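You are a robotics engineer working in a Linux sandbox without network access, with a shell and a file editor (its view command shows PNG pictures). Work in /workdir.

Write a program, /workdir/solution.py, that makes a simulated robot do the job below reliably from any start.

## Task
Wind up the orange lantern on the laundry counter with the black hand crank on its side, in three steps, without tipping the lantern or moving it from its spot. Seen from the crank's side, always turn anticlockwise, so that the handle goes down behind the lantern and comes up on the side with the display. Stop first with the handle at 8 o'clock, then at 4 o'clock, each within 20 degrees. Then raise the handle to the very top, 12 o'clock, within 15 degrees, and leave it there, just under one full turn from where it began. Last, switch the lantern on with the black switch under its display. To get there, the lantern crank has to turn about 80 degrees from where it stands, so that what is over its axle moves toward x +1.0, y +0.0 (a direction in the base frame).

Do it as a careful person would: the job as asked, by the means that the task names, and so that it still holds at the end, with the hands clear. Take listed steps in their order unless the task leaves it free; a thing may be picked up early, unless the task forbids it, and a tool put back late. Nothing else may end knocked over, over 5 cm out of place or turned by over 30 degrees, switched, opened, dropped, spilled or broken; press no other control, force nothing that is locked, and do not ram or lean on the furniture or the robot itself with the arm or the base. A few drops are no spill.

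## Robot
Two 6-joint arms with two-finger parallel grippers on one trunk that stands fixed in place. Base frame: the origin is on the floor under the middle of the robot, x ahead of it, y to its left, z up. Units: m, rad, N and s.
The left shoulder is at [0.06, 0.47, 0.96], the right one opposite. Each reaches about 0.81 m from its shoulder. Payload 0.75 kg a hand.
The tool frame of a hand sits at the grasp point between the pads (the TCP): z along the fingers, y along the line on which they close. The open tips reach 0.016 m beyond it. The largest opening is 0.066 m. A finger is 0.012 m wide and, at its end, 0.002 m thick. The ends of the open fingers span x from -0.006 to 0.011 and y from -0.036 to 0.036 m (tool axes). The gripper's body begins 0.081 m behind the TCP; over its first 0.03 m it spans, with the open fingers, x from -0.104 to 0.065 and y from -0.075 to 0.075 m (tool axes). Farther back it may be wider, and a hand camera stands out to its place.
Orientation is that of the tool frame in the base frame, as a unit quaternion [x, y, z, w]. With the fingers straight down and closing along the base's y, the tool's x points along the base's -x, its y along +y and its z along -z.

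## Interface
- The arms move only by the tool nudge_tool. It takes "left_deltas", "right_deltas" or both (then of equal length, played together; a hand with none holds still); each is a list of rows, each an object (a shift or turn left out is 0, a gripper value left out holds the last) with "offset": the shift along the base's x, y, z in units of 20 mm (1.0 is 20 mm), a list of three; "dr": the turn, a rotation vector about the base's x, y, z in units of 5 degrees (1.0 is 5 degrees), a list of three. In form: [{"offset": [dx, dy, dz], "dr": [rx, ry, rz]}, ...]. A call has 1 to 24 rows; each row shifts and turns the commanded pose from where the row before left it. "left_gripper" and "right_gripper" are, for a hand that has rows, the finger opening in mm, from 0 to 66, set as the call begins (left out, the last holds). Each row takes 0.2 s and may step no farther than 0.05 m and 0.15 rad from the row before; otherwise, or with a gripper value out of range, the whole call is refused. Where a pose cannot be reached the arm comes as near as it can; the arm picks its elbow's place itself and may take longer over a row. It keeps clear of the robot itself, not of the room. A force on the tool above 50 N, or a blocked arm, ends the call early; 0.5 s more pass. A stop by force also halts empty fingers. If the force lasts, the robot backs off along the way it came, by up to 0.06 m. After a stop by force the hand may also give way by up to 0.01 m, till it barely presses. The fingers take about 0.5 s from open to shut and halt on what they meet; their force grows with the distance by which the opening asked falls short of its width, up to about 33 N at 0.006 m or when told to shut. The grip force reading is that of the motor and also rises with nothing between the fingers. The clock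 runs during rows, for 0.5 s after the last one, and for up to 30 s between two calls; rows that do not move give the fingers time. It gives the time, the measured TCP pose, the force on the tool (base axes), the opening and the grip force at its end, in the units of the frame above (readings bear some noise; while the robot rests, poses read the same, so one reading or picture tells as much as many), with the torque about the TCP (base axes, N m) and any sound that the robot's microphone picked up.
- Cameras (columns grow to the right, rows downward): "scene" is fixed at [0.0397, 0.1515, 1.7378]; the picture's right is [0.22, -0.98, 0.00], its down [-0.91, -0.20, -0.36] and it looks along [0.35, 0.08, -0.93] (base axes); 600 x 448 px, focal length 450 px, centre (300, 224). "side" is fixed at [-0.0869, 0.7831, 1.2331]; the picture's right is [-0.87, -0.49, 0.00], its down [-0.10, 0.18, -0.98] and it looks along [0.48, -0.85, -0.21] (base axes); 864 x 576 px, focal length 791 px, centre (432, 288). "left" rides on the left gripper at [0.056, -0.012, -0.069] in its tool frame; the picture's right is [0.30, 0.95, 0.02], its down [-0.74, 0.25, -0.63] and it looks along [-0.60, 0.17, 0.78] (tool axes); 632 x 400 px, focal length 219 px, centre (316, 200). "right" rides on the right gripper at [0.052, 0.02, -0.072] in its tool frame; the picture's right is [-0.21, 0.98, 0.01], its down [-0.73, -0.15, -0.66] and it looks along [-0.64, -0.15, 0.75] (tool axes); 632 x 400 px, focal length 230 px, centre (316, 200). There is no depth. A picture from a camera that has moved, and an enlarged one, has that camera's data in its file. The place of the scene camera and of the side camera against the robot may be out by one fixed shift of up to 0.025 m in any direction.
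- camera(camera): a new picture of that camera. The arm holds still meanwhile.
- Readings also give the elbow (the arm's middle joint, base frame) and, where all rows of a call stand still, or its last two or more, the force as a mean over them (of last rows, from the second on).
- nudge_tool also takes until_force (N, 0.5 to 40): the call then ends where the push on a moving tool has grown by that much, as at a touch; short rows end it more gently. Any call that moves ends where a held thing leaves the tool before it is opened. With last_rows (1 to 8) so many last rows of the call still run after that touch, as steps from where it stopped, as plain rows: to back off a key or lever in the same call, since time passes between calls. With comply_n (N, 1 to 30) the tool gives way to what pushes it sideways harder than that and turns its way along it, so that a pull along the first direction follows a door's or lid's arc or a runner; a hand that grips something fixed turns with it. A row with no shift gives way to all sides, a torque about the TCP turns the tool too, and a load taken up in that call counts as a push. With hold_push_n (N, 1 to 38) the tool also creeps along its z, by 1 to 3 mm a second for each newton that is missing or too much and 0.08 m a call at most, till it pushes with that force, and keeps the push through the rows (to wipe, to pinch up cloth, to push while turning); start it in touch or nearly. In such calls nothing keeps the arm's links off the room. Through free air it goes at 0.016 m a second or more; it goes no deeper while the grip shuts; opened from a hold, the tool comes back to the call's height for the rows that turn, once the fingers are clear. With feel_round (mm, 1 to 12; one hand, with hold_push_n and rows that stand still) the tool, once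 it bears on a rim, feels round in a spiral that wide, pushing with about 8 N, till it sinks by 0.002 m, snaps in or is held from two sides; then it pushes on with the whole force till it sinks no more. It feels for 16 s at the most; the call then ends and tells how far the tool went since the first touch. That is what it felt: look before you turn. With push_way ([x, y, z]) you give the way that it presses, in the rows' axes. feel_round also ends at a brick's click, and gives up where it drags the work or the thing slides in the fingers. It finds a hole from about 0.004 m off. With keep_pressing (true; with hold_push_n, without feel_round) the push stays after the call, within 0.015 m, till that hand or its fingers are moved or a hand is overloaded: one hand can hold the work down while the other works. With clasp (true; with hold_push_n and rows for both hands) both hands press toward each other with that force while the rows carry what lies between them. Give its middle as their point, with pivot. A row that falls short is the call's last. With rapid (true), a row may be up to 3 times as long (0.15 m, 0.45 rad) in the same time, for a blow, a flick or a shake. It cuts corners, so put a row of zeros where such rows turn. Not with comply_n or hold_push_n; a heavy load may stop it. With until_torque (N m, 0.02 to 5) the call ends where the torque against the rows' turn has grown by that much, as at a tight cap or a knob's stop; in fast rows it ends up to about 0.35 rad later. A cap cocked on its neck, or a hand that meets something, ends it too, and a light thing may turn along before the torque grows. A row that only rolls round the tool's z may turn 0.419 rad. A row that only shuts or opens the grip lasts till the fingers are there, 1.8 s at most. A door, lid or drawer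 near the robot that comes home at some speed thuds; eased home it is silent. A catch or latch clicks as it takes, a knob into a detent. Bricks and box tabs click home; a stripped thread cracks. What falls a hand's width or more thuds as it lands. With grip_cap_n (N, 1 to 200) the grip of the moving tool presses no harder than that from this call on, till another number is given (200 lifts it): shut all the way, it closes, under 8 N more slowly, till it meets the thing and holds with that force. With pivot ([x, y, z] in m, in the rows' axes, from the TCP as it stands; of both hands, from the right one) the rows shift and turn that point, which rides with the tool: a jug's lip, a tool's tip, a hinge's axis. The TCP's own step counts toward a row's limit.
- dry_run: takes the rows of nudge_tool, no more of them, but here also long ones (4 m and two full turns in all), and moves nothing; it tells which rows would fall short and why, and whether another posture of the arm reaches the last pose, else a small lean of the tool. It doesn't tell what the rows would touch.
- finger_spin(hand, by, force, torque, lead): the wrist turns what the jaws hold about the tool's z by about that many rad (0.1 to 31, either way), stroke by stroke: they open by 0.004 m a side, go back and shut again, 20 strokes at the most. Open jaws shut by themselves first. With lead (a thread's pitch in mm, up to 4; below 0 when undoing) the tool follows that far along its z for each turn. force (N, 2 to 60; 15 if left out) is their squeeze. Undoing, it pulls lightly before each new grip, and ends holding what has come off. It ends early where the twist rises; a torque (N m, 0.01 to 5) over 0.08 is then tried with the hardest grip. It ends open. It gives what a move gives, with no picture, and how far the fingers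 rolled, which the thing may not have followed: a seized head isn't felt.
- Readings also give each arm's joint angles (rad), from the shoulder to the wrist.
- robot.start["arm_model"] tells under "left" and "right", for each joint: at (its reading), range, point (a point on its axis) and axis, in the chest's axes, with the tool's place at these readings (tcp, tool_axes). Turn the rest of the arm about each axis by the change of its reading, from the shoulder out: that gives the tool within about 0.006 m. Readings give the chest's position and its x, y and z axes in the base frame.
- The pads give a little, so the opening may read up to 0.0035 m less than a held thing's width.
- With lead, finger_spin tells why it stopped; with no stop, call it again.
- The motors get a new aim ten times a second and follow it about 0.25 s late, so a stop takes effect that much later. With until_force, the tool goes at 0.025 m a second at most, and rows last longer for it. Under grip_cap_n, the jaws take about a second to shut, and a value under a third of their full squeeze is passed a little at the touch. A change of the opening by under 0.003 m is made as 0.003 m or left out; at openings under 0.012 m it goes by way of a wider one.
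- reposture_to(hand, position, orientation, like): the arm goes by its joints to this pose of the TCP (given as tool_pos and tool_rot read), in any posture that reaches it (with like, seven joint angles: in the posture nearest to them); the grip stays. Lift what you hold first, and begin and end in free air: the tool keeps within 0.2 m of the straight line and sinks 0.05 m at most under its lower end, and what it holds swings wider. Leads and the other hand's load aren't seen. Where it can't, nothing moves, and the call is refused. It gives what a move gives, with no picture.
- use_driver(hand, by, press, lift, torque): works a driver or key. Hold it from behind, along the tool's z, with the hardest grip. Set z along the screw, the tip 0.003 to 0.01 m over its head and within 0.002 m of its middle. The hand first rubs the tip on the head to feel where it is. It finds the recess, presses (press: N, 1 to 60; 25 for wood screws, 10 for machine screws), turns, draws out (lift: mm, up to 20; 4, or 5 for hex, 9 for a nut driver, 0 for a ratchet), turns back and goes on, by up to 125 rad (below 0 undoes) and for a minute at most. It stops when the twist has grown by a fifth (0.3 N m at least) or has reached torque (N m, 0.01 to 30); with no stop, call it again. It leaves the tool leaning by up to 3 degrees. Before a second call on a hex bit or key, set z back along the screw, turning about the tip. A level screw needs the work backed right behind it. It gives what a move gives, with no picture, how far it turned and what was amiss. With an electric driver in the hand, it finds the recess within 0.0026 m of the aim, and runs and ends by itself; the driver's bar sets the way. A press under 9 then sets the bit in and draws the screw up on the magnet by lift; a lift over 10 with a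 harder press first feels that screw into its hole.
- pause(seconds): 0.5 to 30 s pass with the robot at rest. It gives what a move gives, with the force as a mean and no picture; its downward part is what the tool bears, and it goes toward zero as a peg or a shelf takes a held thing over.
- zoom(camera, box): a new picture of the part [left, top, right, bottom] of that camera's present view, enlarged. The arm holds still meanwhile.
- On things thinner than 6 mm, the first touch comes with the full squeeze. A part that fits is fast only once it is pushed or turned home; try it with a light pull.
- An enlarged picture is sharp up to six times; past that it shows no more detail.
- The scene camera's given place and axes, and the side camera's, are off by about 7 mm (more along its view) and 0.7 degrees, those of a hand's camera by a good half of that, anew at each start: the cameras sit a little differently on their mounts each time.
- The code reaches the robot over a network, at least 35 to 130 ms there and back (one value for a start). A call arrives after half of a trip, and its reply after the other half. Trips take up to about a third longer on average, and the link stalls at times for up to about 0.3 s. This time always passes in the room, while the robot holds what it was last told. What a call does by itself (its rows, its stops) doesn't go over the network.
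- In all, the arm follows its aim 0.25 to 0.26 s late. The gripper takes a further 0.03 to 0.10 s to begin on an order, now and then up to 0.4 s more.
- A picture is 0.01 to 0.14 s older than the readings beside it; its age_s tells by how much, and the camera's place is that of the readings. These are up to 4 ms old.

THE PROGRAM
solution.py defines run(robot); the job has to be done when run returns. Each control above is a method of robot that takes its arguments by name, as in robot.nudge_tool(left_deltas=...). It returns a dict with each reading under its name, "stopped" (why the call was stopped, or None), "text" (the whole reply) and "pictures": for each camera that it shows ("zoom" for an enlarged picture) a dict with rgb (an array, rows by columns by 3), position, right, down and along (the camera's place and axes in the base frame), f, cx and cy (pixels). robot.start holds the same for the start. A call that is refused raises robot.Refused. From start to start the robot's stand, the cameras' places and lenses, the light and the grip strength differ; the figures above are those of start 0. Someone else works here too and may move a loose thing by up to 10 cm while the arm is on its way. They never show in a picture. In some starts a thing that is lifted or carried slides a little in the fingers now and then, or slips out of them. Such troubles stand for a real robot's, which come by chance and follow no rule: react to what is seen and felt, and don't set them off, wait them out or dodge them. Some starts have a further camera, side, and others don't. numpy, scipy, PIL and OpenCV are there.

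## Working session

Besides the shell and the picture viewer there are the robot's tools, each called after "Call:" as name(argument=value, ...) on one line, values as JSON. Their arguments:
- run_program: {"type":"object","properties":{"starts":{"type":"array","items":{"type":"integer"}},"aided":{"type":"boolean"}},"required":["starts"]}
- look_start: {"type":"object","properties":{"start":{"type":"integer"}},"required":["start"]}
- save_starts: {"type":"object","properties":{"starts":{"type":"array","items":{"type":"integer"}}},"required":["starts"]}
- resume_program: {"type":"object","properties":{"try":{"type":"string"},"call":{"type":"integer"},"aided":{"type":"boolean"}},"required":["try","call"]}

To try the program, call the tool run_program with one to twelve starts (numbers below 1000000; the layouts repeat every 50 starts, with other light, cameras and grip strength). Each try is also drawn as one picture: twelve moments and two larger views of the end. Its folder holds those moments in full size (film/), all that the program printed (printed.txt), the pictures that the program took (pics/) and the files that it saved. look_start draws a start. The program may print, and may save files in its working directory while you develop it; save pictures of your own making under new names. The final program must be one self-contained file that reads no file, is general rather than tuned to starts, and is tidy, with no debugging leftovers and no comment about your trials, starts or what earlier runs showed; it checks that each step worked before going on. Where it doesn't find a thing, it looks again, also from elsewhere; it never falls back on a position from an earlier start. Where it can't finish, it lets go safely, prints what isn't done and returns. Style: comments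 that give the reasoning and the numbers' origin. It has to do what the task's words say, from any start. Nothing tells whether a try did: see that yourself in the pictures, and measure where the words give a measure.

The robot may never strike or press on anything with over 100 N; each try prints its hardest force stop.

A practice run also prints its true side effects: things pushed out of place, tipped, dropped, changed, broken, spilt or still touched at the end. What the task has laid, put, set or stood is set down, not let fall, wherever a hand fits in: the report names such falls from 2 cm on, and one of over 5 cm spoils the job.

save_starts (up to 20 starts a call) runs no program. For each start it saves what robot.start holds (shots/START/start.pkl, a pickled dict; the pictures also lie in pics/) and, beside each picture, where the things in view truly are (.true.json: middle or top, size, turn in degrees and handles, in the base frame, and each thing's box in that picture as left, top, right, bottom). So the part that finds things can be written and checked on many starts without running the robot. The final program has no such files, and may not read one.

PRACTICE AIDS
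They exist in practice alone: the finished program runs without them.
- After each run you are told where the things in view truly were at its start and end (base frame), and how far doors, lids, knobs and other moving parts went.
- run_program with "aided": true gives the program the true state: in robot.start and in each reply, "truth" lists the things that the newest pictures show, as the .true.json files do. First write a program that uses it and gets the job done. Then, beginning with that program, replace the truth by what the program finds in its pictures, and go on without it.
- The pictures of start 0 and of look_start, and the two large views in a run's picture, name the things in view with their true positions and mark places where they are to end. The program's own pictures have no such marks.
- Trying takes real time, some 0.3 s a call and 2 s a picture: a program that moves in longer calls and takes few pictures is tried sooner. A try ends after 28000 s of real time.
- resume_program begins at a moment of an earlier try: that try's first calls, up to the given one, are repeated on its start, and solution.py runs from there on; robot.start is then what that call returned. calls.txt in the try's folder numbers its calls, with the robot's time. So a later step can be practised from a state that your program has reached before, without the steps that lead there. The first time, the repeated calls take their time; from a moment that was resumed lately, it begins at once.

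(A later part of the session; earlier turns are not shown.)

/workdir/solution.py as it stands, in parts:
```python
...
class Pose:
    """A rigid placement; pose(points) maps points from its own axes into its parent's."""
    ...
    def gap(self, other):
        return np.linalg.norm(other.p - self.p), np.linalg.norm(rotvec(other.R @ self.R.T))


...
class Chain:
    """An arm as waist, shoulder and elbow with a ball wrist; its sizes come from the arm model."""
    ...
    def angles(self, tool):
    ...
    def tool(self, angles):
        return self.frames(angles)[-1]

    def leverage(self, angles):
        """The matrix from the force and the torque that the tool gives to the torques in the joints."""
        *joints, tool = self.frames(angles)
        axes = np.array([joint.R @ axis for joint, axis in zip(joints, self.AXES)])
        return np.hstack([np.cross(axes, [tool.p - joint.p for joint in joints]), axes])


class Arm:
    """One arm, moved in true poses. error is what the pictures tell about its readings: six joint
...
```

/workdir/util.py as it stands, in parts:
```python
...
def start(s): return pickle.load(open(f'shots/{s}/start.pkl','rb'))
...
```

Call:
run_program(starts=[3,63,9,102,13,7], aided=true)

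```text
start 3: the program ran to its end; ended at 271 s after 171 calls; force stops 0; side effects: none; picture: runs/059_start3/film.png
truly, at the start (base frame, m): lantern crank middle [0.478, 0.138, 0.984], turned to 40.0 degrees (shut 0.0, open 360.0); lantern switch middle [0.406, 0.079, 0.923], turned to -10.0 degrees (shut -10.0, open 10.0); wind-up lantern middle [0.455, 0.078, 0.989], turned -91.0 degrees; canvas shoe middle [0.448, -0.257, 0.915], turned 0.0 degrees; hand towel middle [0.49, 0.571, 0.939], its own corners [[0.32, 0.538, 0.822], [0.641, 0.568, 0.811], [0.652, 0.584, 0.843], [0.336, 0.586, 0.823]], 12% lying open; tea towel middle [0.63, 0.495, 1.192], its own corners [[0.487, 0.484, 1.089], [0.76, 0.486, 1.098], [0.768, 0.516, 1.09], [0.496, 0.504, 1.1]], 12% lying open; shoe dryer button middle [0.552, -0.289, 0.898], slid to -0.0 (shut 0.0, open 0.003)
truly, at the end (base frame, m): lantern crank middle [0.453, 0.137, 0.992], turned to 352.8 degrees (shut 0.0, open 360.0); lantern switch middle [0.407, 0.077, 0.923], turned to 10.0 degrees (shut -10.0, open 10.0); wind-up lantern middle [0.456, 0.076, 0.989], turned -91.0 degrees; canvas shoe middle [0.448, -0.257, 0.915], turned 0.0 degrees; shoe dryer button middle [0.552, -0.289, 0.898], slid to -0.0 (shut 0.0, open 0.003); tea towel middle [0.63, 0.495, 1.192], its own corners [[0.487, 0.484, 1.089], [0.76, 0.486, 1.098], [0.768, 0.516, 1.09], [0.496, 0.504, 1.1]], 12% lying open; hand towel middle [0.49, 0.571, 0.939], its own corners [[0.32, 0.538, 0.822], [0.641, 0.568, 0.811], [0.652, 0.584, 0.843], [0.336, 0.586, 0.823]], 12% lying open
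truly, parts that move: lantern crank turns from 0 (shut) to 360 (open) degrees: 40 at the start, 40 to 352.8 on the way, 352.8 at the end; lantern switch turns from -10 (shut) to 10 (open) degrees: -10 at the start, -10 to 10 on the way, 10 at the end; shoe dryer button slides from 0 (shut) to 3 (open) mm: -0 at the start, -0 to -0 on the way, -0 at the end; sewing drawer slides from 0 (shut) to 390 (open) mm: 0 at the start, 0 to 0 on the way, 0 at the end
The handle rests -4 degrees from 8 o'clock.
The handle rests -3 degrees from 4 o'clock.
The handle rests -8 degrees from 12 o'clock.
The switch has clicked over.
{'tilt': 0, 'back': 0.1, 'top': 352.8, 'shift': 5, 'yaw': 1.0, 't': 271.3, 'L': 33, 'R': 45} || crank 352.8 sw 10.0 d[ 1 -2] yaw +0 tilt 0 [] ['pressed 6 [-53.5   0.9  54.3] ']

start 63: the program ran to its end; ended at 458 s after 282 calls; force stops 1, the hardest at 50 N; side effects: none; picture: runs/059_start63/film.png
truly, at the start (base frame, m): lantern crank middle [0.546, -0.074, 0.987], turned to 40.0 degrees (shut 0.0, open 360.0); lantern switch middle [0.454, -0.057, 0.925], turned to -10.0 degrees (shut -10.0, open 10.0); wind-up lantern middle [0.485, -0.095, 0.991], turned -141.0 degrees; canvas shoe middle [0.421, -0.443, 0.917], turned -8.0 degrees; shoe dryer button middle [0.519, -0.49, 0.9], slid to -0.0 (shut 0.0, open 0.003); hand towel middle [0.583, 0.37, 0.942], its own corners [[0.41, 0.362, 0.824], [0.732, 0.345, 0.814], [0.746, 0.36, 0.846], [0.433, 0.407, 0.825]], 12% lying open
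truly, at the end (base frame, m): lantern crank middle [0.539, -0.057, 0.95], turned to 108.1 degrees (shut 0.0, open 360.0); lantern switch middle [0.437, -0.064, 0.925], turned to -10.0 degrees (shut -10.0, open 10.0); wind-up lantern middle [0.479, -0.091, 0.991], turned -122.0 degrees; canvas shoe middle [0.421, -0.443, 0.917], turned -8.0 degrees; shoe dryer button middle [0.519, -0.49, 0.9], slid to -0.0 (shut 0.0, open 0.003); tea towel middle [0.711, 0.274, 1.194], its own corners [[0.567, 0.284, 1.091], [0.838, 0.246, 1.1], [0.85, 0.275, 1.093], [0.58, 0.302, 1.102]], 12% lying open; hand towel middle [0.583, 0.37, 0.942], its own corners [[0.41, 0.362, 0.824], [0.732, 0.345, 0.814], [0.746, 0.36, 0.846], [0.433, 0.407, 0.825]], 12% lying open
truly, parts that move: lantern crank turns from 0 (shut) to 360 (open) degrees: 40 at the start, 40 to 108.4 on the way, 108.1 at the end; lantern switch turns from -10 (shut) to 10 (open) degrees: -10 at the start, -10 to -10 on the way, -10 at the end; shoe dryer button slides from 0 (shut) to 3 (open) mm: -0 at the start, -0 to -0 on the way, -0 at the end; sewing drawer slides from 0 (shut) to 390 (open) mm: 0 at the start, 0 to 0 on the way, 0 at the end
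Letting go: the robot stopped the hand that holds the lantern
Letting go: the robot stopped the hand that holds the lantern
Letting go: the robot stopped the hand that holds the lantern
While letting go: the left arm was held up on its way
While letting go: the left arm was held up on its way
Letting go: the robot stopped the hand that holds the lantern
While letting go: the left arm was held up on its way
While letting go: the left arm was held up on its way
Not done: bringing the handle to rest at 8 o'clock
Not done: bringing the handle to rest at 4 o'clock
Not done: bringing the handle to rest at 12 o'clock
Not done: switching the lantern on
Not done: leaving the lantern on its spot, facing as it did
{'tilt': 0, 'back': 4.7, 'top': 108.4, 'shift': 7, 'yaw': 19.0, 't': 458.1, 'L': 31, 'R': 40} || crank 108.1 sw -10.0 d[-6  4] yaw +19 tilt 0 ['NOTE send failed', 'NOTE send failed', 'NOTE stopped in row 8 (right hand): the force on the tool passed its limit at 50 N (the re', 'NOTE send failed'] []

start 9: the program ran to its end; ended at 336 s after 207 calls; force stops 0; side effects: none; picture: runs/059_start9/film.png
truly, at the start (base frame, m): lantern crank middle [0.525, 0.051, 0.982], turned to 40.0 degrees (shut 0.0, open 360.0); lantern switch middle [0.455, -0.011, 0.921], turned to -10.0 degrees (shut -10.0, open 10.0); wind-up lantern middle [0.504, -0.01, 0.987], turned -89.0 degrees; canvas shoe middle [0.471, -0.35, 0.913], turned -3.0 degrees; hand towel middle [0.557, 0.474, 0.938], its own corners [[0.385, 0.451, 0.82], [0.707, 0.463, 0.809], [0.719, 0.479, 0.841], [0.403, 0.497, 0.821]], 12% lying open; shoe dryer button middle [0.573, -0.388, 0.896], slid to -0.0 (shut 0.0, open 0.003)
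truly, at the end (base frame, m): lantern crank middle [0.495, 0.053, 0.99], turned to 354.3 degrees (shut 0.0, open 360.0); lantern switch middle [0.452, -0.01, 0.921], turned to 10.0 degrees (shut -10.0, open 10.0); wind-up lantern middle [0.501, -0.008, 0.987], turned -88.0 degrees; canvas shoe middle [0.471, -0.35, 0.913], turned -3.0 degrees; shoe dryer button middle [0.573, -0.388, 0.896], slid to -0.0 (shut 0.0, open 0.003); tea towel middle [0.693, 0.391, 1.19], its own corners [[0.549, 0.387, 1.087], [0.822, 0.375, 1.096], [0.831, 0.404, 1.089], [0.559, 0.407, 1.098]], 12% lying open
truly, parts that move: lantern crank turns from 0 (shut) to 360 (open) degrees: 40 at the start, 39.9 to 354.3 on the way, 354.3 at the end; lantern switch turns from -10 (shut) to 10 (open) degrees: -10 at the start, -10 to 10 on the way, 10 at the end; shoe dryer button slides from 0 (shut) to 3 (open) mm: -0 at the start, -0 to -0 on the way, -0 at the end; sewing drawer slides from 0 (shut) to 390 (open) mm: 0 at the start, 0 to 0 on the way, 0 at the end
The handle rests +1 degrees from 8 o'clock.
The handle rests -0 degrees from 4 o'clock.
The handle rests -6 degrees from 12 o'clock.
The switch has clicked over.
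{'tilt': 0, 'back': 0.1, 'top': 354.3, 'shift': 7, 'yaw': 2.0, 't': 335.8, 'L': 32, 'R': 45} || crank 354.3 sw 10.0 d[-3  2] yaw +1 tilt 0 [] ['pressed 3 [-54.6  -0.1  54.3] ']

start 102: the program ran to its end; ended at 278 s after 187 calls; force stops 0; side effects: none; picture: runs/059_start102/film.png
truly, at the start (base frame, m): lantern crank middle [0.412, 0.158, 0.981], turned to 40.0 degrees (shut 0.0, open 360.0); lantern switch middle [0.418, 0.064, 0.919], turned to -10.0 degrees (shut -10.0, open 10.0); wind-up lantern middle [0.447, 0.104, 0.986], turned -37.0 degrees; canvas shoe middle [0.469, -0.239, 0.912], turned 3.0 degrees; hand towel middle [0.466, 0.59, 0.936], its own corners [[0.298, 0.548, 0.818], [0.617, 0.595, 0.808], [0.627, 0.612, 0.84], [0.311, 0.596, 0.82]], 12% lying open; shoe dryer button middle [0.575, -0.266, 0.895], slid to -0.0 (shut 0.0, open 0.003); tea towel middle [0.61, 0.521, 1.188], its own corners [[0.467, 0.502, 1.085], [0.741, 0.519, 1.094], [0.746, 0.55, 1.087], [0.476, 0.523, 1.096]], 12% lying open
truly, at the end (base frame, m): lantern crank middle [0.398, 0.138, 0.989], turned to 357.1 degrees (shut 0.0, open 360.0); lantern switch middle [0.416, 0.063, 0.92], turned to 10.0 degrees (shut -10.0, open 10.0); wind-up lantern middle [0.447, 0.102, 0.986], turned -38.0 degrees; canvas shoe middle [0.469, -0.239, 0.912], turned 3.0 degrees; tea towel middle [0.61, 0.521, 1.188], its own corners [[0.467, 0.502, 1.085], [0.741, 0.519, 1.094], [0.746, 0.55, 1.087], [0.476, 0.523, 1.096]], 12% lying open
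truly, parts that move: lantern crank turns from 0 (shut) to 360 (open) degrees: 40 at the start, 40 to 357.1 on the way, 357.1 at the end; lantern switch turns from -10 (shut) to 10 (open) degrees: -10 at the start, -10 to 10 on the way, 10 at the end; shoe dryer button slides from 0 (shut) to 3 (open) mm: -0 at the start, -0 to -0 on the way, -0 at the end; sewing drawer slides from 0 (shut) to 390 (open) mm: 0 at the start, 0 to 0 on the way, 0 at the end
The handle rests -3 degrees from 8 o'clock.
The handle rests +1 degrees from 4 o'clock.
The handle rests -3 degrees from 12 o'clock.
The switch has clicked over.
{'tilt': 0, 'back': 0.5, 'top': 357.1, 'shift': 2, 'yaw': 1.0, 't': 277.6, 'L': 27, 'R': 43} || crank 357.1 sw 10.0 d[ 0 -2] yaw -1 tilt 0 [] ['pressed 3 [-56.3   0.4  56.9] ']

start 13: the program ran to its end; ended at 556 s after 366 calls; force stops 0; side effects: lantern was pushed out of place; picture: runs/059_start13/film.png
truly, at the start (base frame, m): lantern crank middle [0.546, -0.074, 0.987], turned to 40.0 degrees (shut 0.0, open 360.0); lantern switch middle [0.454, -0.057, 0.925], turned to -10.0 degrees (shut -10.0, open 10.0); wind-up lantern middle [0.485, -0.095, 0.991], turned -141.0 degrees; canvas shoe middle [0.421, -0.443, 0.917], turned -8.0 degrees; shoe dryer button middle [0.519, -0.49, 0.9], slid to -0.0 (shut 0.0, open 0.003); hand towel middle [0.583, 0.37, 0.942], its own corners [[0.41, 0.362, 0.824], [0.732, 0.345, 0.814], [0.746, 0.36, 0.846], [0.433, 0.407, 0.825]], 12% lying open
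truly, at the end (base frame, m): lantern crank middle [0.465, -0.102, 0.995], turned to 356.9 degrees (shut 0.0, open 360.0); lantern switch middle [0.388, -0.103, 0.926], turned to 10.0 degrees (shut -10.0, open 10.0); wind-up lantern middle [0.419, -0.141, 0.991], turned -141.0 degrees; canvas shoe middle [0.421, -0.443, 0.917], turned -8.0 degrees; shoe dryer button middle [0.519, -0.49, 0.9], slid to -0.0 (shut 0.0, open 0.003); tea towel middle [0.711, 0.274, 1.194], its own corners [[0.567, 0.284, 1.091], [0.838, 0.246, 1.1], [0.85, 0.275, 1.093], [0.58, 0.302, 1.102]], 12% lying open; shoe dryer middle [0.696, -0.396, 0.95], turned -95.0 degrees; hand towel middle [0.583, 0.37, 0.942], its own corners [[0.41, 0.362, 0.824], [0.732, 0.345, 0.814], [0.746, 0.36, 0.846], [0.433, 0.407, 0.825]], 12% lying open
truly, parts that move: lantern crank turns from 0 (shut) to 360 (open) degrees: 40 at the start, 40 to 356.9 on the way, 356.9 at the end; lantern switch turns from -10 (shut) to 10 (open) degrees: -10 at the start, -10 to 10 on the way, 10 at the end; shoe dryer button slides from 0 (shut) to 3 (open) mm: -0 at the start, -0 to -0 on the way, -0 at the end; sewing drawer slides from 0 (shut) to 390 (open) mm: 0 at the start, 0 to 0 on the way, 0 at the end
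Letting go: the robot stopped the hand that holds the lantern
While letting go: the left arm was held up on its way
While letting go: the left arm was held up on its way
The handle rests -2 degrees from 8 o'clock.
Letting go: the robot stopped the hand that holds the lantern
While letting go: the left arm was held up on its way
While letting go: the left arm was held up on its way
The handle rests +3 degrees from 4 o'clock.
The handle rests -3 degrees from 12 o'clock.
The switch has clicked over.
While letting go: the right arm was held up on its way
While letting go: the right arm was held up on its way
While letting go: the right arm was held up on its way
{'tilt': 0, 'back': 23.0, 'top': 356.9, 'shift': 80, 'yaw': 18.0, 't': 553.6, 'L': 35, 'R': 45} || crank 356.9 sw 10.0 d[-66 -46] yaw +0 tilt 0 ['NOTE send failed', 'NOTE stopped in row 12 (right hand): the arm was blocked (hand on something outside); the ', 'NOTE send failed', 'NOTE send failed'] ['pressed 12 [-50.6  -1.8  59.8]']

start 7: the program ran to its end; ended at 303 s after 194 calls; force stops 0; side effects: none; picture: runs/059_start7/film.png
truly, at the start (base frame, m): lantern crank middle [0.446, 0.126, 0.996], turned to 40.0 degrees (shut 0.0, open 360.0); lantern switch middle [0.453, 0.032, 0.935], turned to -10.0 degrees (shut -10.0, open 10.0); wind-up lantern middle [0.483, 0.072, 1.001], turned -36.0 degrees; canvas shoe middle [0.461, -0.284, 0.927], turned -1.0 degrees; hand towel middle [0.521, 0.542, 0.951], its own corners [[0.35, 0.514, 0.834], [0.672, 0.536, 0.823], [0.683, 0.552, 0.855], [0.367, 0.561, 0.835]], 12% lying open
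truly, at the end (base frame, m): lantern crank middle [0.432, 0.103, 1.004], turned to 356.4 degrees (shut 0.0, open 360.0); lantern switch middle [0.455, 0.03, 0.935], turned to 10.0 degrees (shut -10.0, open 10.0); wind-up lantern middle [0.483, 0.071, 1.001], turned -34.0 degrees; canvas shoe middle [0.461, -0.284, 0.927], turned -1.0 degrees; tea towel middle [0.66, 0.463, 1.204], its own corners [[0.516, 0.455, 1.101], [0.79, 0.451, 1.11], [0.798, 0.481, 1.102], [0.526, 0.475, 1.112]], 12% lying open; hand towel middle [0.521, 0.542, 0.951], its own corners [[0.35, 0.514, 0.834], [0.672, 0.536, 0.823], [0.683, 0.552, 0.855], [0.367, 0.561, 0.835]], 12% lying open
truly, parts that move: lantern crank turns from 0 (shut) to 360 (open) degrees: 40 at the start, 40 to 356.4 on the way, 356.4 at the end; lantern switch turns from -10 (shut) to 10 (open) degrees: -10 at the start, -10 to 10 on the way, 10 at the end; shoe dryer button slides from 0 (shut) to 3 (open) mm: -0 at the start, -0 to -0 on the way, -0 at the end; sewing drawer slides from 0 (shut) to 390 (open) mm: 62.7 at the start, 62.7 to 62.7 on the way, 62.7 at the end
The handle rests -1 degrees from 8 o'clock.
The handle rests -0 degrees from 4 o'clock.
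The handle rests -3 degrees from 12 o'clock.
The switch has clicked over.
{'tilt': 0, 'back': 0.6, 'top': 356.4, 'shift': 1, 'yaw': 2.0, 't': 303.1, 'L': 37, 'R': 44} || crank 356.4 sw 10.0 d[ 0 -1] yaw +2 tilt 0 [] ['pressed 15 [-50.3  -1.4  67.4]']
```

```bash
cd /workdir && cat > q1.py <<'E'
import pickle,numpy as np,sys,glob
np.set_printoptions(precision=1,suppress=True,linewidth=200)
for f in ['runs/059_start63/log.pkl','runs/059_start13/log.pkl']:
    L=[e for e in pickle.load(open(f,'rb')) if 'o' in e];aim={}
    n=0
    for e in L:
        o=e['o'];aim[e['hand']]=e['cmd'][0]
        if 'right' not in aim: continue
        g=np.array(o['right_tool_pos'])-aim['right'];F=np.array(o['right_contact_force'])
        if (np.linalg.norm(g)>0.03 or n) and n<12:
            n+=1;print(o['time_s'],e['hand'],g*1000,F,'k %.0f'%(F@g/(g@g)))
    print()
E
python q1.py; grep -n -m1 -B12 "send failed" runs/059_start13/trace.txt | cut -c1-170 | sed -E 's/ +/ /g'
```

```text
26.1 right [ 1.2  1.5 61.9] [ 2.8  0.9 34.4] k 556
28.0 right [-1.9 -2.6 52.5] [-14.6  -8.7  21.4] k 424
31.2 right [-2.6 -2.4 50.3] [-15.1  -7.5  21.6] k 450
34.4 right [-3.3 -1.5 49.1] [-17.8  -8.1  20.7] k 448
36.9 left [-3.3 -1.5 49.1] [-16.3  -8.   21.1] k 454
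50.2 left [-3.3 -1.5 49.1] [-16.   -7.4  21.7] k 465
53.3 left [-3.3 -1.5 49.1] [-15.6  -7.9  22.2] k 475
55.1 left [-3.3 -1.5 49.1] [-15.8  -7.8  21.4] k 459
57.4 left [-3.2 -1.5 49. ] [-14.9  -6.8  21. ] k 450
58.6 left [-3.  -1.7 48.9] [-14.8  -7.4  21.4] k 459
60.4 left [-2.9 -1.7 48.9] [-14.3  -7.7  20.8] k 446
62.1 left [-2.9 -1.7 48.9] [-13.7  -7.3  21.5] k 459

28.0 right [ 1.5  2.3 61.2] [ 3.6  3.3 30.9] k 508
30.2 right [-1.2 -2.8 53.2] [-17.4 -13.   21. ] k 413
33.6 right [-2.2 -2.5 50.5] [-16.1  -9.3  20.3] k 423
36.0 left [-2.2 -2.5 50.5] [-16.2 -10.4  21.4] k 446
52.8 left [-2.2 -2.5 50.5] [-14.7  -9.1  20.8] k 431
56.4 left [-2.2 -2.5 50.5] [-16.1 -10.1  22. ] k 457
59.6 left [-2.3 -2.4 50.4] [-16.4 -10.6  21.7] k 453
60.8 left [-2.3 -2.3 50.4] [-14.7 -10.2  21.4] k 445
62.5 left [-2.3 -2.4 50.4] [-14.1  -8.7  22.5] k 465
64.7 left [-2.2 -2.4 50.4] [-13.7  -9.5  22.6] k 467
66.0 left [-2.2 -2.3 50.4] [-13.6 -10.2  21.9] k 454
70.0 left [-2.2 -2.3 50.4] [-13.1  -9.3  22.6] k 466

125-147.2 l 4 err [-0.1 -0.3 -0.7] [-0.7 1.2 0.1] F [11 -7 1] H28 w 0.0145 || crank 108.4 sw -10.0 d[-1 -2] yaw +16 tilt 0
126-148.6 l 3 {'left_gripper': 40.0} err [ 0.7 -0.3 -1.8] [-0.7 0.9 0.4] F [ 17 -12 0] H28 w 0.0395 || crank 108.3 sw -10.0 d[-1 -2] yaw +16 tilt 0
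127- pic 37 q0.48 n217 [-0.1 0.8 0.4] [ 0. 0.1 0.1 -0.1] crank 109.4 sup 0.39 135 chi 0 || crank 108.3 sw -10.0 d[-1 -2] yaw +16 tilt 0
128-# sweep q0.48 crank 109.4 sup 0.39 135 || crank 108.3 sw -10.0 d[-1 -2] yaw +16 tilt 0
129-# slid [-0.7 -0.9] 16.4
130-# seat [-0.6 1.7 0.3] || crank 108.3 sw -10.0 d[-1 -2] yaw +16 tilt 0
131-STROKE 54/66:11 e2 True
132-152.0 l 4 err [ 0.7 0.5 -4.4] [ 0.3 0.2 -0.2] F [ 25 -18 -6] H27 w 0.0395 || crank 108.3 sw -10.0 d[-1 -2] yaw +16 tilt 0
133- pic 38 q0.51 n182 [0.3 0.3 0.5] [-0. 0.2 0.2 -0.1] crank 109.3 sup 0.43 132 chi 0 || crank 108.3 sw -10.0 d[-1 -2] yaw +16 tilt 0
134-153.6 l 2 err [ 0.3 0.4 -0.7] [-0.2 -0.1 -0.1] F [ 20 -14 -7] H27 w 0.0395 || crank 108.3 sw -10.0 d[-1 -2] yaw +16 tilt 0
135- pic 39 q0.75 n360 [-1.6 1.4 0.8] [0.2 0.1 0.2 0. ] crank 109.4 sup 0.00 0 chi 1 || crank 108.3 sw -10.0 d[-1 -2] yaw +16 tilt 0
136-155.9 l 4 {'left_gripper': 0} err [ 1.5 1.2 -1.4] [ 0.1 -0.1 0.3] F [ 22 -15 -1] H27 w 0.0145 || crank 110.0 sw -10.0 d[-1 -2] yaw +16 tilt 0
137:NOTE send failed
```

```bash
cd /workdir && cat > v.sh <<'E'
#!/bin/sh
# v.sh RUN from to
sed -n "$2,$3p" runs/$1/trace.txt | sed -E 's/ +/ /g; s/sw -10.0 //; s/\|\| crank/c/; s/ tilt 0//; s/ crank [0-9.]+ sup [0-9.]+ [0-9]+//' | cut -c1-190
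E
chmod +x v.sh; ./v.sh 059_start13 137 185; grep -n "NOTE\|TROUBLE" runs/059_start13/trace.txt runs/059_start63/trace.txt | cut -c1-130
```

```text
NOTE send failed
157.2 l 3 err [-2.2 2.3 -0.3] [0.5 0.7 0.5] F [-18 12 -1] H25 w 0.0145 c 116.0 d[-2 0] yaw +16
 aimed 5.3 turned 7.4 rolled 6.4 est 116.8 P [5.1 0. 0. ] felt [ 2. -1.5 1.1] r 43.4 a 78.5
 pic 40 q0.75 n361 [-3.1 2.9 0.9] [0.2 0.1 0.1 0. ] chi 1 c 116.0 d[-2 0] yaw +16
# g 2.2
158.9 l 2 err [-1.7 1.9 0.7] [0.4 0.6 0.5] F [-24 18 0] H26 w 0.0145 c 119.6 d[-3 0] yaw +16
 aimed 10.6 turned 11.5 rolled 10.5 est 120.8 P [ 4.2 0.7 -0.5] felt [ 3.3 -2.5 0.1] r 43.5 a 78.4
 pic 41 q0.75 n361 [-3.2 3. 0.9] [0.2 0.1 0.3 0. ] chi 1 c 119.7 d[-3 0] yaw +16
# g 2.3
160.9 l 4 err [-1.8 2.2 0.6] [1.2 1. 0.7] F [-7 5 -8] H25 w 0.0145 c 119.8 d[-3 0] yaw +16
162.3 l 3 {'left_gripper': 40.0} err [-1.5 1.2 15.4] [0. 0.1 0.7] F [ 8 -4 -7] H26 w 0.0408 c 118.1 d[-3 0] yaw +16
 pic 42 q0.47 n252 [-1.8 1.4 -0.2] [ 0.2 0.1 0.4 -2.1] chi 1 c 118.1 d[-3 0] yaw +16
# sweep q0.47 c 118.1 d[-3 0] yaw +16
# slid [-2.3 -1.2] 17.0
# seat [-0.9 2.5 0.7] c 118.1 d[-3 0] yaw +16
NOTE stopped in row 12 (right hand): the arm was blocked (hand on something outside); the commanded pose is now the measured one {'stopped in row 12 (right hand)': 'the arm was blocked (hand
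166.9 r 12 err [ 1.2 0.9 -0.1] [-0.1 0.1 0.6] F [1 1 0] H1 w 0.066 c 117.4 d[-1 1] yaw +17
NOTE send failed
# TROUBLE the robot stopped the hand that holds the lantern
168.2 l 4 err [-0.2 1.4 16.6] [-0.2 -0.2 0.7] F [ 6 -5 1] H2 w 0.0405 c 117.4 d[-1 1] yaw +17
170.4 l 8 err [ 1.7 1.3 -4. ] [0.4 0.7 0.2] F [ 23 -15 -3] H2 w 0.0405 c 117.4 d[-1 1] yaw +17
NOTE send failed
171.8 l 4 err [ 3.2 0.8 -0.4] [-0.1 0.8 0.6] F [-3 2 -8] H2 w 0.0405 c 117.4 d[-1 1] yaw +17
174.0 l 8 err [ 2.8 0.1 21.7] [-1.3 -1.1 0.4] F [ 18 -14 0] H2 w 0.0405 c 117.4 d[-1 1] yaw +17
175.4 l 4 err [ 2.7 -0. 21.2] [-1.5 -1.1 0.6] F [10 -8 2] H2 w 0.0405 c 117.4 d[-1 1] yaw +17
181.9 l 26 err [-0.6 -0.8 -1.9] [-0.3 0.2 0.1] F [-3 5 0] H1 w 0.0405 c 117.4 d[-1 1] yaw +17
183.3 r 4 err [1.1 1.5 0.8] [0. 0.1 0.7] F [ 1 2 -5] H6 w 0.066 c 117.4 d[-1 0] yaw +17
185.5 r 8 err [-1.1 -0.8 9.7] [ 0.4 -0.9 0.2] F [ 1 1 -9] H9 w 0.066 c 117.4 d[-1 0] yaw +17
188.8 r 12 err [-0.6 -0.8 10.4] [-0. -1. 0.1] F [12 9 5] H15 w 0.066 c 117.4 d[-1 0] yaw +17
 pic 43 q0.73 n94 [ 38.2 -103.6 17.3] [-0. -0. 2.9 0. ] chi 1 c 117.4 d[-1 0] yaw +17
 pic 44 q0.61 n440 [1.5 0.3 0.7] [ -0. -0.3 -36.7 -2.7] chi 8 c 117.4 d[-1 0] yaw +17
192.0 l 6 err [-2. -0.5 -0.8] [-0.1 -0. 0. ] F [-14 19 -14] H16 w 0.0405 c 117.4 d[-1 0] yaw +17
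193.6 r 5 err [-1.5 0.9 4.8] [ 0.2 -0.5 0.1] F [ 1 2 -7] H8 w 0.066 c 117.4 d[-1 0] yaw +17
 pic 45 q0.71 n94 [ 38.3 -103.2 0. ] [ 0. 0. 1.1 -0. ] chi 0 c 117.4 d[-1 0] yaw +17
 pic 46 q0.61 n437 [ 1.4 -0.1 -0.1] [ -0. -0.3 -34.9 0.1] chi 8 c 117.4 d[-1 0] yaw +17
 pic 47 q0.63 n357 [ 5.5 14.3 -17.4] [-0.2 -0.2 -0.2 1.7] chi 2 c 117.4 d[-1 0] yaw +17
# sweep q0.63 c 117.4 d[-1 0] yaw +17
 pic 48 q0.70 n303 [-1.7 -0.5 -1.8] [-0.1 0. -0.1 0.1] chi 1 c 117.4 d[-1 0] yaw +17
199.1 r 6 err [-1.5 -1.4 6.3] [ 0.4 -0.6 0.2] F [0 1 7] H7 w 0.066 c 117.4 d[-1 0] yaw +17
 pic 49 q0.65 n291 [ 0.1 -0.4 0.7] [-0.1 -0.1 0.2 -0.1] chi 0 c 117.4 d[-1 0] yaw +17
201.7 r 6 err [-0. -0.3 2.6] [ 0.2 -0.1 -0.1] F [-1 2 7] H8 w 0.066 c 117.4 d[-1 0] yaw +17
 pic 50 q0.74 n222 [ 0.1 -0.1 0.6] [ 0. 0.1 -0.2 0. ] chi 0 c 117.4 d[-1 0] yaw +17
204.2 r 6 err [ 0.9 -1.5 0.7] [-0.1 -0.3 -0.4] F [2 0 6] H6 w 0.066 c 117.4 d[-1 0] yaw +17
 pic 51 q0.77 n222 [-0.1 -0.3 0.2] [-0.1 0.1 -0. -0. ] chi 0 c 117.4 d[-1 0] yaw +17
207.1 r 8 err [ 0. -0.7 -0.8] [-0.1 0.1 -0.2] F [-12 -11 -5] H17 w 0.066 c 117.4 d[-1 0] yaw +17
 pic 52 q0.71 n206 [-0.3 -0.4 0. ] [-0.1 0.1 0.2 -0. ] chi 0 c 117.4 d[-1 0] yaw +17
209.0 r 4 err [-0.2 0.2 -1. ] [0.1 0.2 0.2] F [2 2 7] H7 w 0.066 c 117.4 d[-1 0] yaw +17
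212.0 r 12 err [-0.2 -0.7 0.1] [ 0.9 0.2 -0.1] F [-3 0 24] H25 w 0.066 c 117.4 d[-1 1] yaw +16
# held 23.0 0.008 [-2.7 0.4 24.4] gap 0.05788450320469766
runs/059_start13/trace.txt:137:NOTE send failed
runs/059_start13/trace.txt:152:NOTE stopped in row 12 (right hand): the arm was blocked (hand on something outside); the commanded
runs/059_start13/trace.txt:154:NOTE send failed
runs/059_start13/trace.txt:155:# TROUBLE the robot stopped the hand that holds the lantern
runs/059_start13/trace.txt:158:NOTE send failed
runs/059_start13/trace.txt:217:NOTE send failed
runs/059_start13/trace.txt:228:NOTE stopped in row 12 (right hand): the arm was blocked (hand on something outside); the commanded
runs/059_start13/trace.txt:230:NOTE send failed
runs/059_start13/trace.txt:231:# TROUBLE the robot stopped the hand that holds the lantern
runs/059_start13/trace.txt:234:NOTE send failed
runs/059_start13/trace.txt:270:NOTE send failed
runs/059_start13/trace.txt:504:NOTE None {'heard': 'click'}
runs/059_start13/trace.txt:528:NOTE send failed
runs/059_start13/trace.txt:531:NOTE send failed
runs/059_start63/trace.txt:191:NOTE send failed
runs/059_start63/trace.txt:201:NOTE send failed
runs/059_start63/trace.txt:208:NOTE stopped in row 8 (right hand): the force on the tool passed its limit at 50 N (the readings ar
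runs/059_start63/trace.txt:210:NOTE send failed
runs/059_start63/trace.txt:211:# TROUBLE the robot stopped the hand that holds the lantern
runs/059_start63/trace.txt:246:NOTE send failed
runs/059_start63/trace.txt:252:NOTE send failed
runs/059_start63/trace.txt:259:NOTE stopped in row 11 (right hand): the arm was blocked (hand on something outside); the commanded
runs/059_start63/trace.txt:261:NOTE send failed
runs/059_start63/trace.txt:262:# TROUBLE the robot stopped the hand that holds the lantern
runs/059_start63/trace.txt:298:NOTE send failed
runs/059_start63/trace.txt:309:NOTE stopped in row 10 (right hand): the arm was blocked (hand on something outside); the commanded
runs/059_start63/trace.txt:311:NOTE send failed
runs/059_start63/trace.txt:312:# TROUBLE the robot stopped the hand that holds the lantern
runs/059_start63/trace.txt:315:NOTE send failed
runs/059_start63/trace.txt:377:NOTE send failed
runs/059_start63/trace.txt:396:NOTE stopped in row 10 (right hand): the arm was blocked (hand on something outside); the commanded
runs/059_start63/trace.txt:398:NOTE send failed
runs/059_start63/trace.txt:399:# TROUBLE the robot stopped the hand that holds the lantern
runs/059_start63/trace.txt:402:NOTE send failed
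```

```bash
cd /workdir && ./v.sh 059_start13 505 545
```

```text
518.0 r 1 err [ 2.1 -1.9 -0.2] [-0.1 0.1 -0.1] F [-10 -17 35] H40 w 0.066 c 356.9 sw 10.0 d[-2 1] yaw +17
518.9 l 2 err [-0. -2.2 4.1] [-0.3 -0.4 0. ] F [-16 13 3] H39 w 0.0 c 356.9 sw 10.0 d[-2 1] yaw +17
# pressed 12 [-50.6 -1.8 59.8] c 356.9 sw 10.0 d[-2 1] yaw +17
520.1 r 3 err [ 2.6 -2.6 0. ] [-0.1 0. -0.2] F [-11 -11 38] H41 w 0.066 c 356.9 sw 10.0 d[-2 0] yaw +17
521.9 l 6 err [ 0.4 2.1 -1.6] [ 0.4 -0. 0.3] F [ 10 -16 -6] H42 w 0.0 c 356.9 sw 10.0 d[-2 0] yaw +17
523.0 l 3 err [-0.1 1.9 0.5] [0.2 0.1 0.4] F [ 9 -15 -6] H43 w 0.0 c 356.9 sw 10.0 d[-2 0] yaw +17
524.4 l 3 {'left_gripper': 40.0} err [-0.2 1.9 0.8] [ 0. -0. 0.3] F [ 9 -13 -6] H41 w 0.04 c 356.9 sw 10.0 d[-2 0] yaw +17
529.5 l 22 err [ 1.1 -1.7 2.3] [-0.5 -0.1 0.1] F [-13 18 -11] H41 w 0.04 c 356.9 sw 10.0 d[-2 0] yaw +17
530.9 r 4 err [-1.3 -0.9 0.6] [-0.5 0.5 0.9] F [-22 -23 32] H45 w 0.066 c 356.9 sw 10.0 d[-4 0] yaw +10
 pic 132 q0.66 n374 [ 0.5 -2. 0.6] [ 0. -0. 1. -0.] chi 0 c 356.9 sw 10.0 d[-4 0] yaw +10
# turned 11.500189428008683 c 356.9 sw 10.0 d[-4 0] yaw +10
533.6 l 5 err [0.7 0.5 1.2] [0.1 0.1 0.2] F [-8 12 -8] H44 w 0.04 c 356.9 sw 10.0 d[-4 0] yaw +10
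534.9 r 3 err [-1.5 -2.1 0.8] [-0.4 0.8 1.3] F [-18 -24 33] H44 w 0.066 c 356.9 sw 10.0 d[-6 -2] yaw +4
 pic 133 q0.67 n364 [-2.2 -2.4 -0. ] [ 0.1 0.1 1.4 -0. ] chi 1 c 356.9 sw 10.0 d[-6 -2] yaw +4
# turned 4.968787159690679 c 356.9 sw 10.0 d[-6 -2] yaw +4
537.6 l 5 err [-1.2 0.4 0.9] [0.1 0.1 0.2] F [-6 11 -4] H45 w 0.04 c 356.9 sw 10.0 d[-6 -2] yaw +4
538.6 r 2 err [-1.3 -2.5 0.2] [-0.4 0.9 1.5] F [-19 -25 32] H45 w 0.066 c 356.9 sw 10.0 d[-8 -5] yaw +0
 pic 134 q0.63 n360 [-2.2 -3. -0. ] [ 0.1 -0. 1.6 0. ] chi 1 c 356.9 sw 10.0 d[-8 -5] yaw +0
# turned 1.7149968797332849 c 356.9 sw 10.0 d[-8 -5] yaw +0
541.2 l 4 err [-0.1 -0.4 2.5] [-0.3 -0.1 0.1] F [ 8 -13 9] H45 w 0.04 c 356.9 sw 10.0 d[-8 -5] yaw +0
542.8 l 5 err [0.7 0.6 1. ] [-0.2 -0.1 0.1] F [-11 15 -10] H45 w 0.04 c 356.9 sw 10.0 d[-8 -5] yaw +0
544.1 r 4 err [-0.9 -2.9 0.2] [-0.6 1.4 2.8] F [ 9 15 28] H33 w 0.066 c 356.9 sw 10.0 d[-7 -5] yaw +1
546.4 r 8 err [ 1.2 -3.7 -34.6] [-2.1 4.1 0. ] F [12 12 8] H19 w 0.066 c 356.9 sw 10.0 d[-38 -25] yaw +1
NOTE send failed
547.8 r 4 err [ 0.7 -4.4 -34.6] [-1.9 3.9 -0. ] F [ 8 10 29] H32 w 0.066 c 356.9 sw 10.0 d[-39 -25] yaw +1
550.0 r 8 err [ 0.1 -2. -44.8] [-3. 4.9 -1.1] F [ 4 1 -6] H7 w 0.066 c 356.9 sw 10.0 d[-52 -35] yaw +1
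NOTE send failed
551.4 r 4 err [ -0. -2.6 -45. ] [-2.9 4.9 -1.3] F [ 5 9 25] H27 w 0.066 c 356.9 sw 10.0 d[-52 -35] yaw +1
553.6 r 8 err [ 1.7 -2.6 -39.3] [-2.9 4.4 -1.1] F [ 1 -1 -8] H8 w 0.066 c 356.9 sw 10.0 d[-66 -46] yaw +0
 pic 135 q0.03 n370 [ 4.8 4.1 -0.1] [ 0.1 -0. 0.5 0. ] chi 3 c 356.9 sw 10.0 d[-66 -46] yaw +0
# sweep q0.04 c 356.9 sw 10.0 d[-66 -46] yaw +0
 pic 136 q0.01 n283 [-1. 0.7 -0.3] [ 0. 0.1 -0. -0. ] chi 0 c 356.9 sw 10.0 d[-66 -46] yaw +0
# sweep q0.01 c 356.9 sw 10.0 d[-66 -46] yaw +0
```

```bash
cd /workdir && ./v.sh 059_start13 215 238 | grep -v pic;  ./v.sh 059_start13 268 284 | grep -v pic
```

```text
246.6 l 4 {'left_gripper': 0} err [-0.1 -0.2 2.2] [-0.1 -0.4 0.2] F [-7 1 -1] H28 w 0.0158 c 128.9 d[-1 1] yaw +17
NOTE send failed
247.9 l 3 err [1.6 0.6 5.9] [ 0. -0.1 0.1] F [-21 13 -7] H26 w 0.015 c 124.1 d[-5 5] yaw +17
 aimed 6.0 turned -0.8 rolled 6.2 est 131.3 P [5. 0. 0.] felt [-4. -6.1 0.8] r 40.3 a 77.2
# g 6.0
250.0 l 4 err [ 4.4 0.2 14.3] [ 0.4 -1.4 -0.2] F [-14 6 -16] H27 w 0.0145 c 111.2 d[-7 7] yaw +18
251.3 l 3 {'left_gripper': 40.0} err [ 7.1 -0.1 27.7] [-0.9 -1.5 0.2] F [-4 1 -9] H26 w 0.0398 c 108.8 d[-7 7] yaw +18
# sweep q0.51 c 108.8 d[-7 7] yaw +18
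# slid [-9.5 -2.2] 18.7
# seat [-1. 1. -0.] c 108.8 d[-7 7] yaw +18
NOTE stopped in row 12 (right hand): the arm was blocked (hand on something outside); the commanded pose is now the measured one {'stopped in row 12 (right hand)': 'the arm was blocked (hand
256.2 r 12 err [ 0.1 0.3 -0. ] [ 0. 0.1 -0.3] F [2 2 1] H3 w 0.066 c 108.5 d[-6 6] yaw +17
NOTE send failed
# TROUBLE the robot stopped the hand that holds the lantern
257.6 l 4 err [ 7.6 -0.7 27.4] [-1.1 -0.9 0.5] F [-16 11 -1] H3 w 0.0395 c 108.5 d[-6 6] yaw +17
259.4 l 6 err [ 1.5 1.6 -5.5] [0.3 0.3 0. ] F [ 23 -15 -4] H3 w 0.0395 c 108.5 d[-6 6] yaw +17
NOTE send failed
260.9 l 4 err [3.3 0.4 1.7] [-0.2 0.1 0.2] F [-4 2 -6] H4 w 0.0395 c 108.5 d[-6 6] yaw +17
263.1 l 8 err [ 4.3 -0.3 22.8] [-1.3 -1.3 0.2] F [ 20 -13 -2] H3 w 0.0395 c 108.5 d[-6 6] yaw +17
264.4 l 4 err [ 3.9 -0.6 22.3] [-1.4 -1.5 0.2] F [-1 1 -2] H3 w 0.0395 c 108.6 d[-6 6] yaw +17
273.6 l 28 err [-2.6 -0.3 7.8] [-0.7 -0.4 0.1] F [ 2 -4 -4] H3 w 0.0395 c 108.6 d[-6 6] yaw +17
319.7 l 4 err [ 0.7 -0.3 -0.1] [-0.2 -0.4 -0.3] F [ 6 -6 -5] H24 w 0.0395 c 108.7 d[-6 6] yaw +17
NOTE send failed
322.1 l 4 {'left_gripper': 0} err [ 0.7 -0.3 -0.1] [-0.1 -0.3 -0.2] F [ 16 -10 -1] H24 w 0.0145 c 108.9 d[-6 6] yaw +17
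323.9 l 6 err [ 0. -0.3 -0.8] [ 0.1 0.8 -0.3] F [-22 15 2] H25 w 0.0145 c 115.9 d[-6 6] yaw +17
 aimed 6.2 turned 7.0 rolled 7.3 est 116.5 P [5. 0. 0.] felt [ 1.8 -0.6 0.7] r 46.3 a 76.0
# g 0.4
325.6 l 2 err [-0.1 -0.3 -0.8] [-0.1 0.9 0.1] F [-26 18 -1] H23 w 0.0145 c 128.4 d[-6 5] yaw +17
 aimed 18.7 turned 19.4 rolled 20.2 est 128.9 P [ 4.7 0.3 -0.4] felt [ 3.8 -2.7 0.5] r 46.3 a 75.8
# g 0.7
327.8 l 4 err [-0.3 -0.2 -1.1] [0.2 1.3 0.2] F [-22 14 -2] H26 w 0.0145 c 128.9 d[-6 5] yaw +17
329.1 l 3 {'left_gripper': 40.0} err [ 2. 1.4 -0.4] [0.2 1. 0.3] F [11 -8 -3] H26 w 0.0405 c 128.9 d[-6 5] yaw +17
# sweep q0.53 c 128.9 d[-6 5] yaw +17
```

```bash
cd /workdir && cat > q2.py <<'E'
import pickle,numpy as np,sys,glob
import solution as S
from scipy.spatial.transform import Rotation as Ro
np.set_printoptions(precision=1,suppress=True,linewidth=200)
st=pickle.load(open(sorted(glob.glob('shots/*/start.pkl'))[0],'rb'))
def P(o,h): return S.Pose(o[h+'_tool_pos'],Ro.from_quat(o[h+'_tool_rot']).as_matrix())
ch={h:S.Chain(st,h,P(st,h)) for h in('left','right')}
for f in sorted(glob.glob('runs/05[3-9]*/log.pkl')):
    L=[e for e in pickle.load(open(f,'rb')) if 'o' in e];aim={};lag={};D={'left':[],'right':[]}
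    for e in L:
        o=e['o'];aim[e['hand']]=S.Pose(*e['cmd']);lag[e['hand']]=e['lag']
        for h in aim:
            c=ch[h];q=c.angles(P(o,h));w=np.r_[o[h+'_contact_force'],o[h+'_ft_torque']]
            imp=c.tool(q-S.Arm.LAG.mean(0)-c.leverage(q)@w/c.STIFFNESS)
            D[h].append(np.r_[(imp.p-aim[h].p)*1000,1000*P(o,h).gap(aim[h])[0]])
    s=f[5:-8].ljust(14)
    for h in D:
        d=np.array(D[h]);n=np.linalg.norm(d[:,:3],axis=1);s+=' %s med %s p95 %.0f max %.0f'%(h[0],np.median(d[:,:3],0).round(),np.percentile(n,95),n.max())
    print(s)
E
python q2.py
```

```text
053_start102   l med [2. 2. 2.] p95 11 max 14 r med [ 1. -1. -0.] p95 10 max 19
053_start1072  l med [ 2.  0. -0.] p95 23 max 25 r med [ 1. -1.  3.] p95 8 max 18
053_start1213  l med [-2. -1.  0.] p95 33 max 40 r med [ 2. -3.  3.] p95 16 max 19
053_start13    l med [ 1. -1.  3.] p95 29 max 33 r med [ 2. -2. 11.] p95 16 max 18
053_start1372  l med [ 2. -2. -0.] p95 23 max 26 r med [-2. -0. -4.] p95 8 max 19
053_start15    l med [4. 1. 3.] p95 13 max 14 r med [ 0.  0. -1.] p95 14 max 25
054_start15    l med [-0. -0.  1.] p95 12 max 13 r med [-0.  0. -2.] p95 14 max 25
055_start15    l med [3. 0. 2.] p95 12 max 15 r med [-1. -0. -4.] p95 10 max 25
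056_start102   l med [0. 0. 2.] p95 13 max 14 r med [ 2. -2. -2.] p95 16 max 20
056_start15    l med [1. 1. 3.] p95 13 max 14 r med [ 1. -1. -4.] p95 11 max 25
056_start63    l med [ 0. -0.  1.] p95 30 max 39 r med [ 4. -3.  8.] p95 23 max 25
056_start9     l med [-1. -2.  3.] p95 21 max 25 r med [-1. -2. -8.] p95 15 max 17
057_start102   l med [-0.  1.  1.] p95 17 max 21 r med [ 1. -2. -2.] p95 17 max 21
057_start63    l med [0. 0. 1.] p95 34 max 39 r med [ 6. -3. 10.] p95 17 max 23
057_start9     l med [ 0. -1.  4.] p95 21 max 26 r med [-1. -2. -5.] p95 12 max 19
058_start102   l med [ 0. -0.  2.] p95 11 max 12 r med [ 1. -2. -3.] p95 13 max 24
058_start3     l med [-3.  0.  0.] p95 24 max 42 r med [-0. -1. -0.] p95 38 max 72
058_start63    l med [3. 1. 3.] p95 32 max 41 r med [ 1. -3.  9.] p95 92 max 94
058_start7     l med [1. 2. 0.] p95 19 max 21 r med [-1. -2. -8.] p95 15 max 23
058_start9     l med [-0. -1.  3.] p95 21 max 29 r med [-0. -3. -7.] p95 14 max 16
059_start102   l med [1. 1. 2.] p95 12 max 14 r med [ 1. -3. -8.] p95 16 max 20
059_start13    l med [ 0. -1.  7.] p95 36 max 58 r med [ 0. -2.  0.] p95 36 max 51
059_start3     l med [2. 1. 3.] p95 20 max 23 r med [-1. -2. -8.] p95 18 max 24
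059_start63    l med [ 1. -1.  3.] p95 43 max 60 r med [ 1. -3.  9.] p95 21 max 24
059_start7     l med [0. 1. 0.] p95 20 max 21 r med [-0. -2. -4.] p95 18 max 29
059_start9     l med [-0. -1.  1.] p95 22 max 29 r med [ 0. -3. -7.] p95 15 max 20
```

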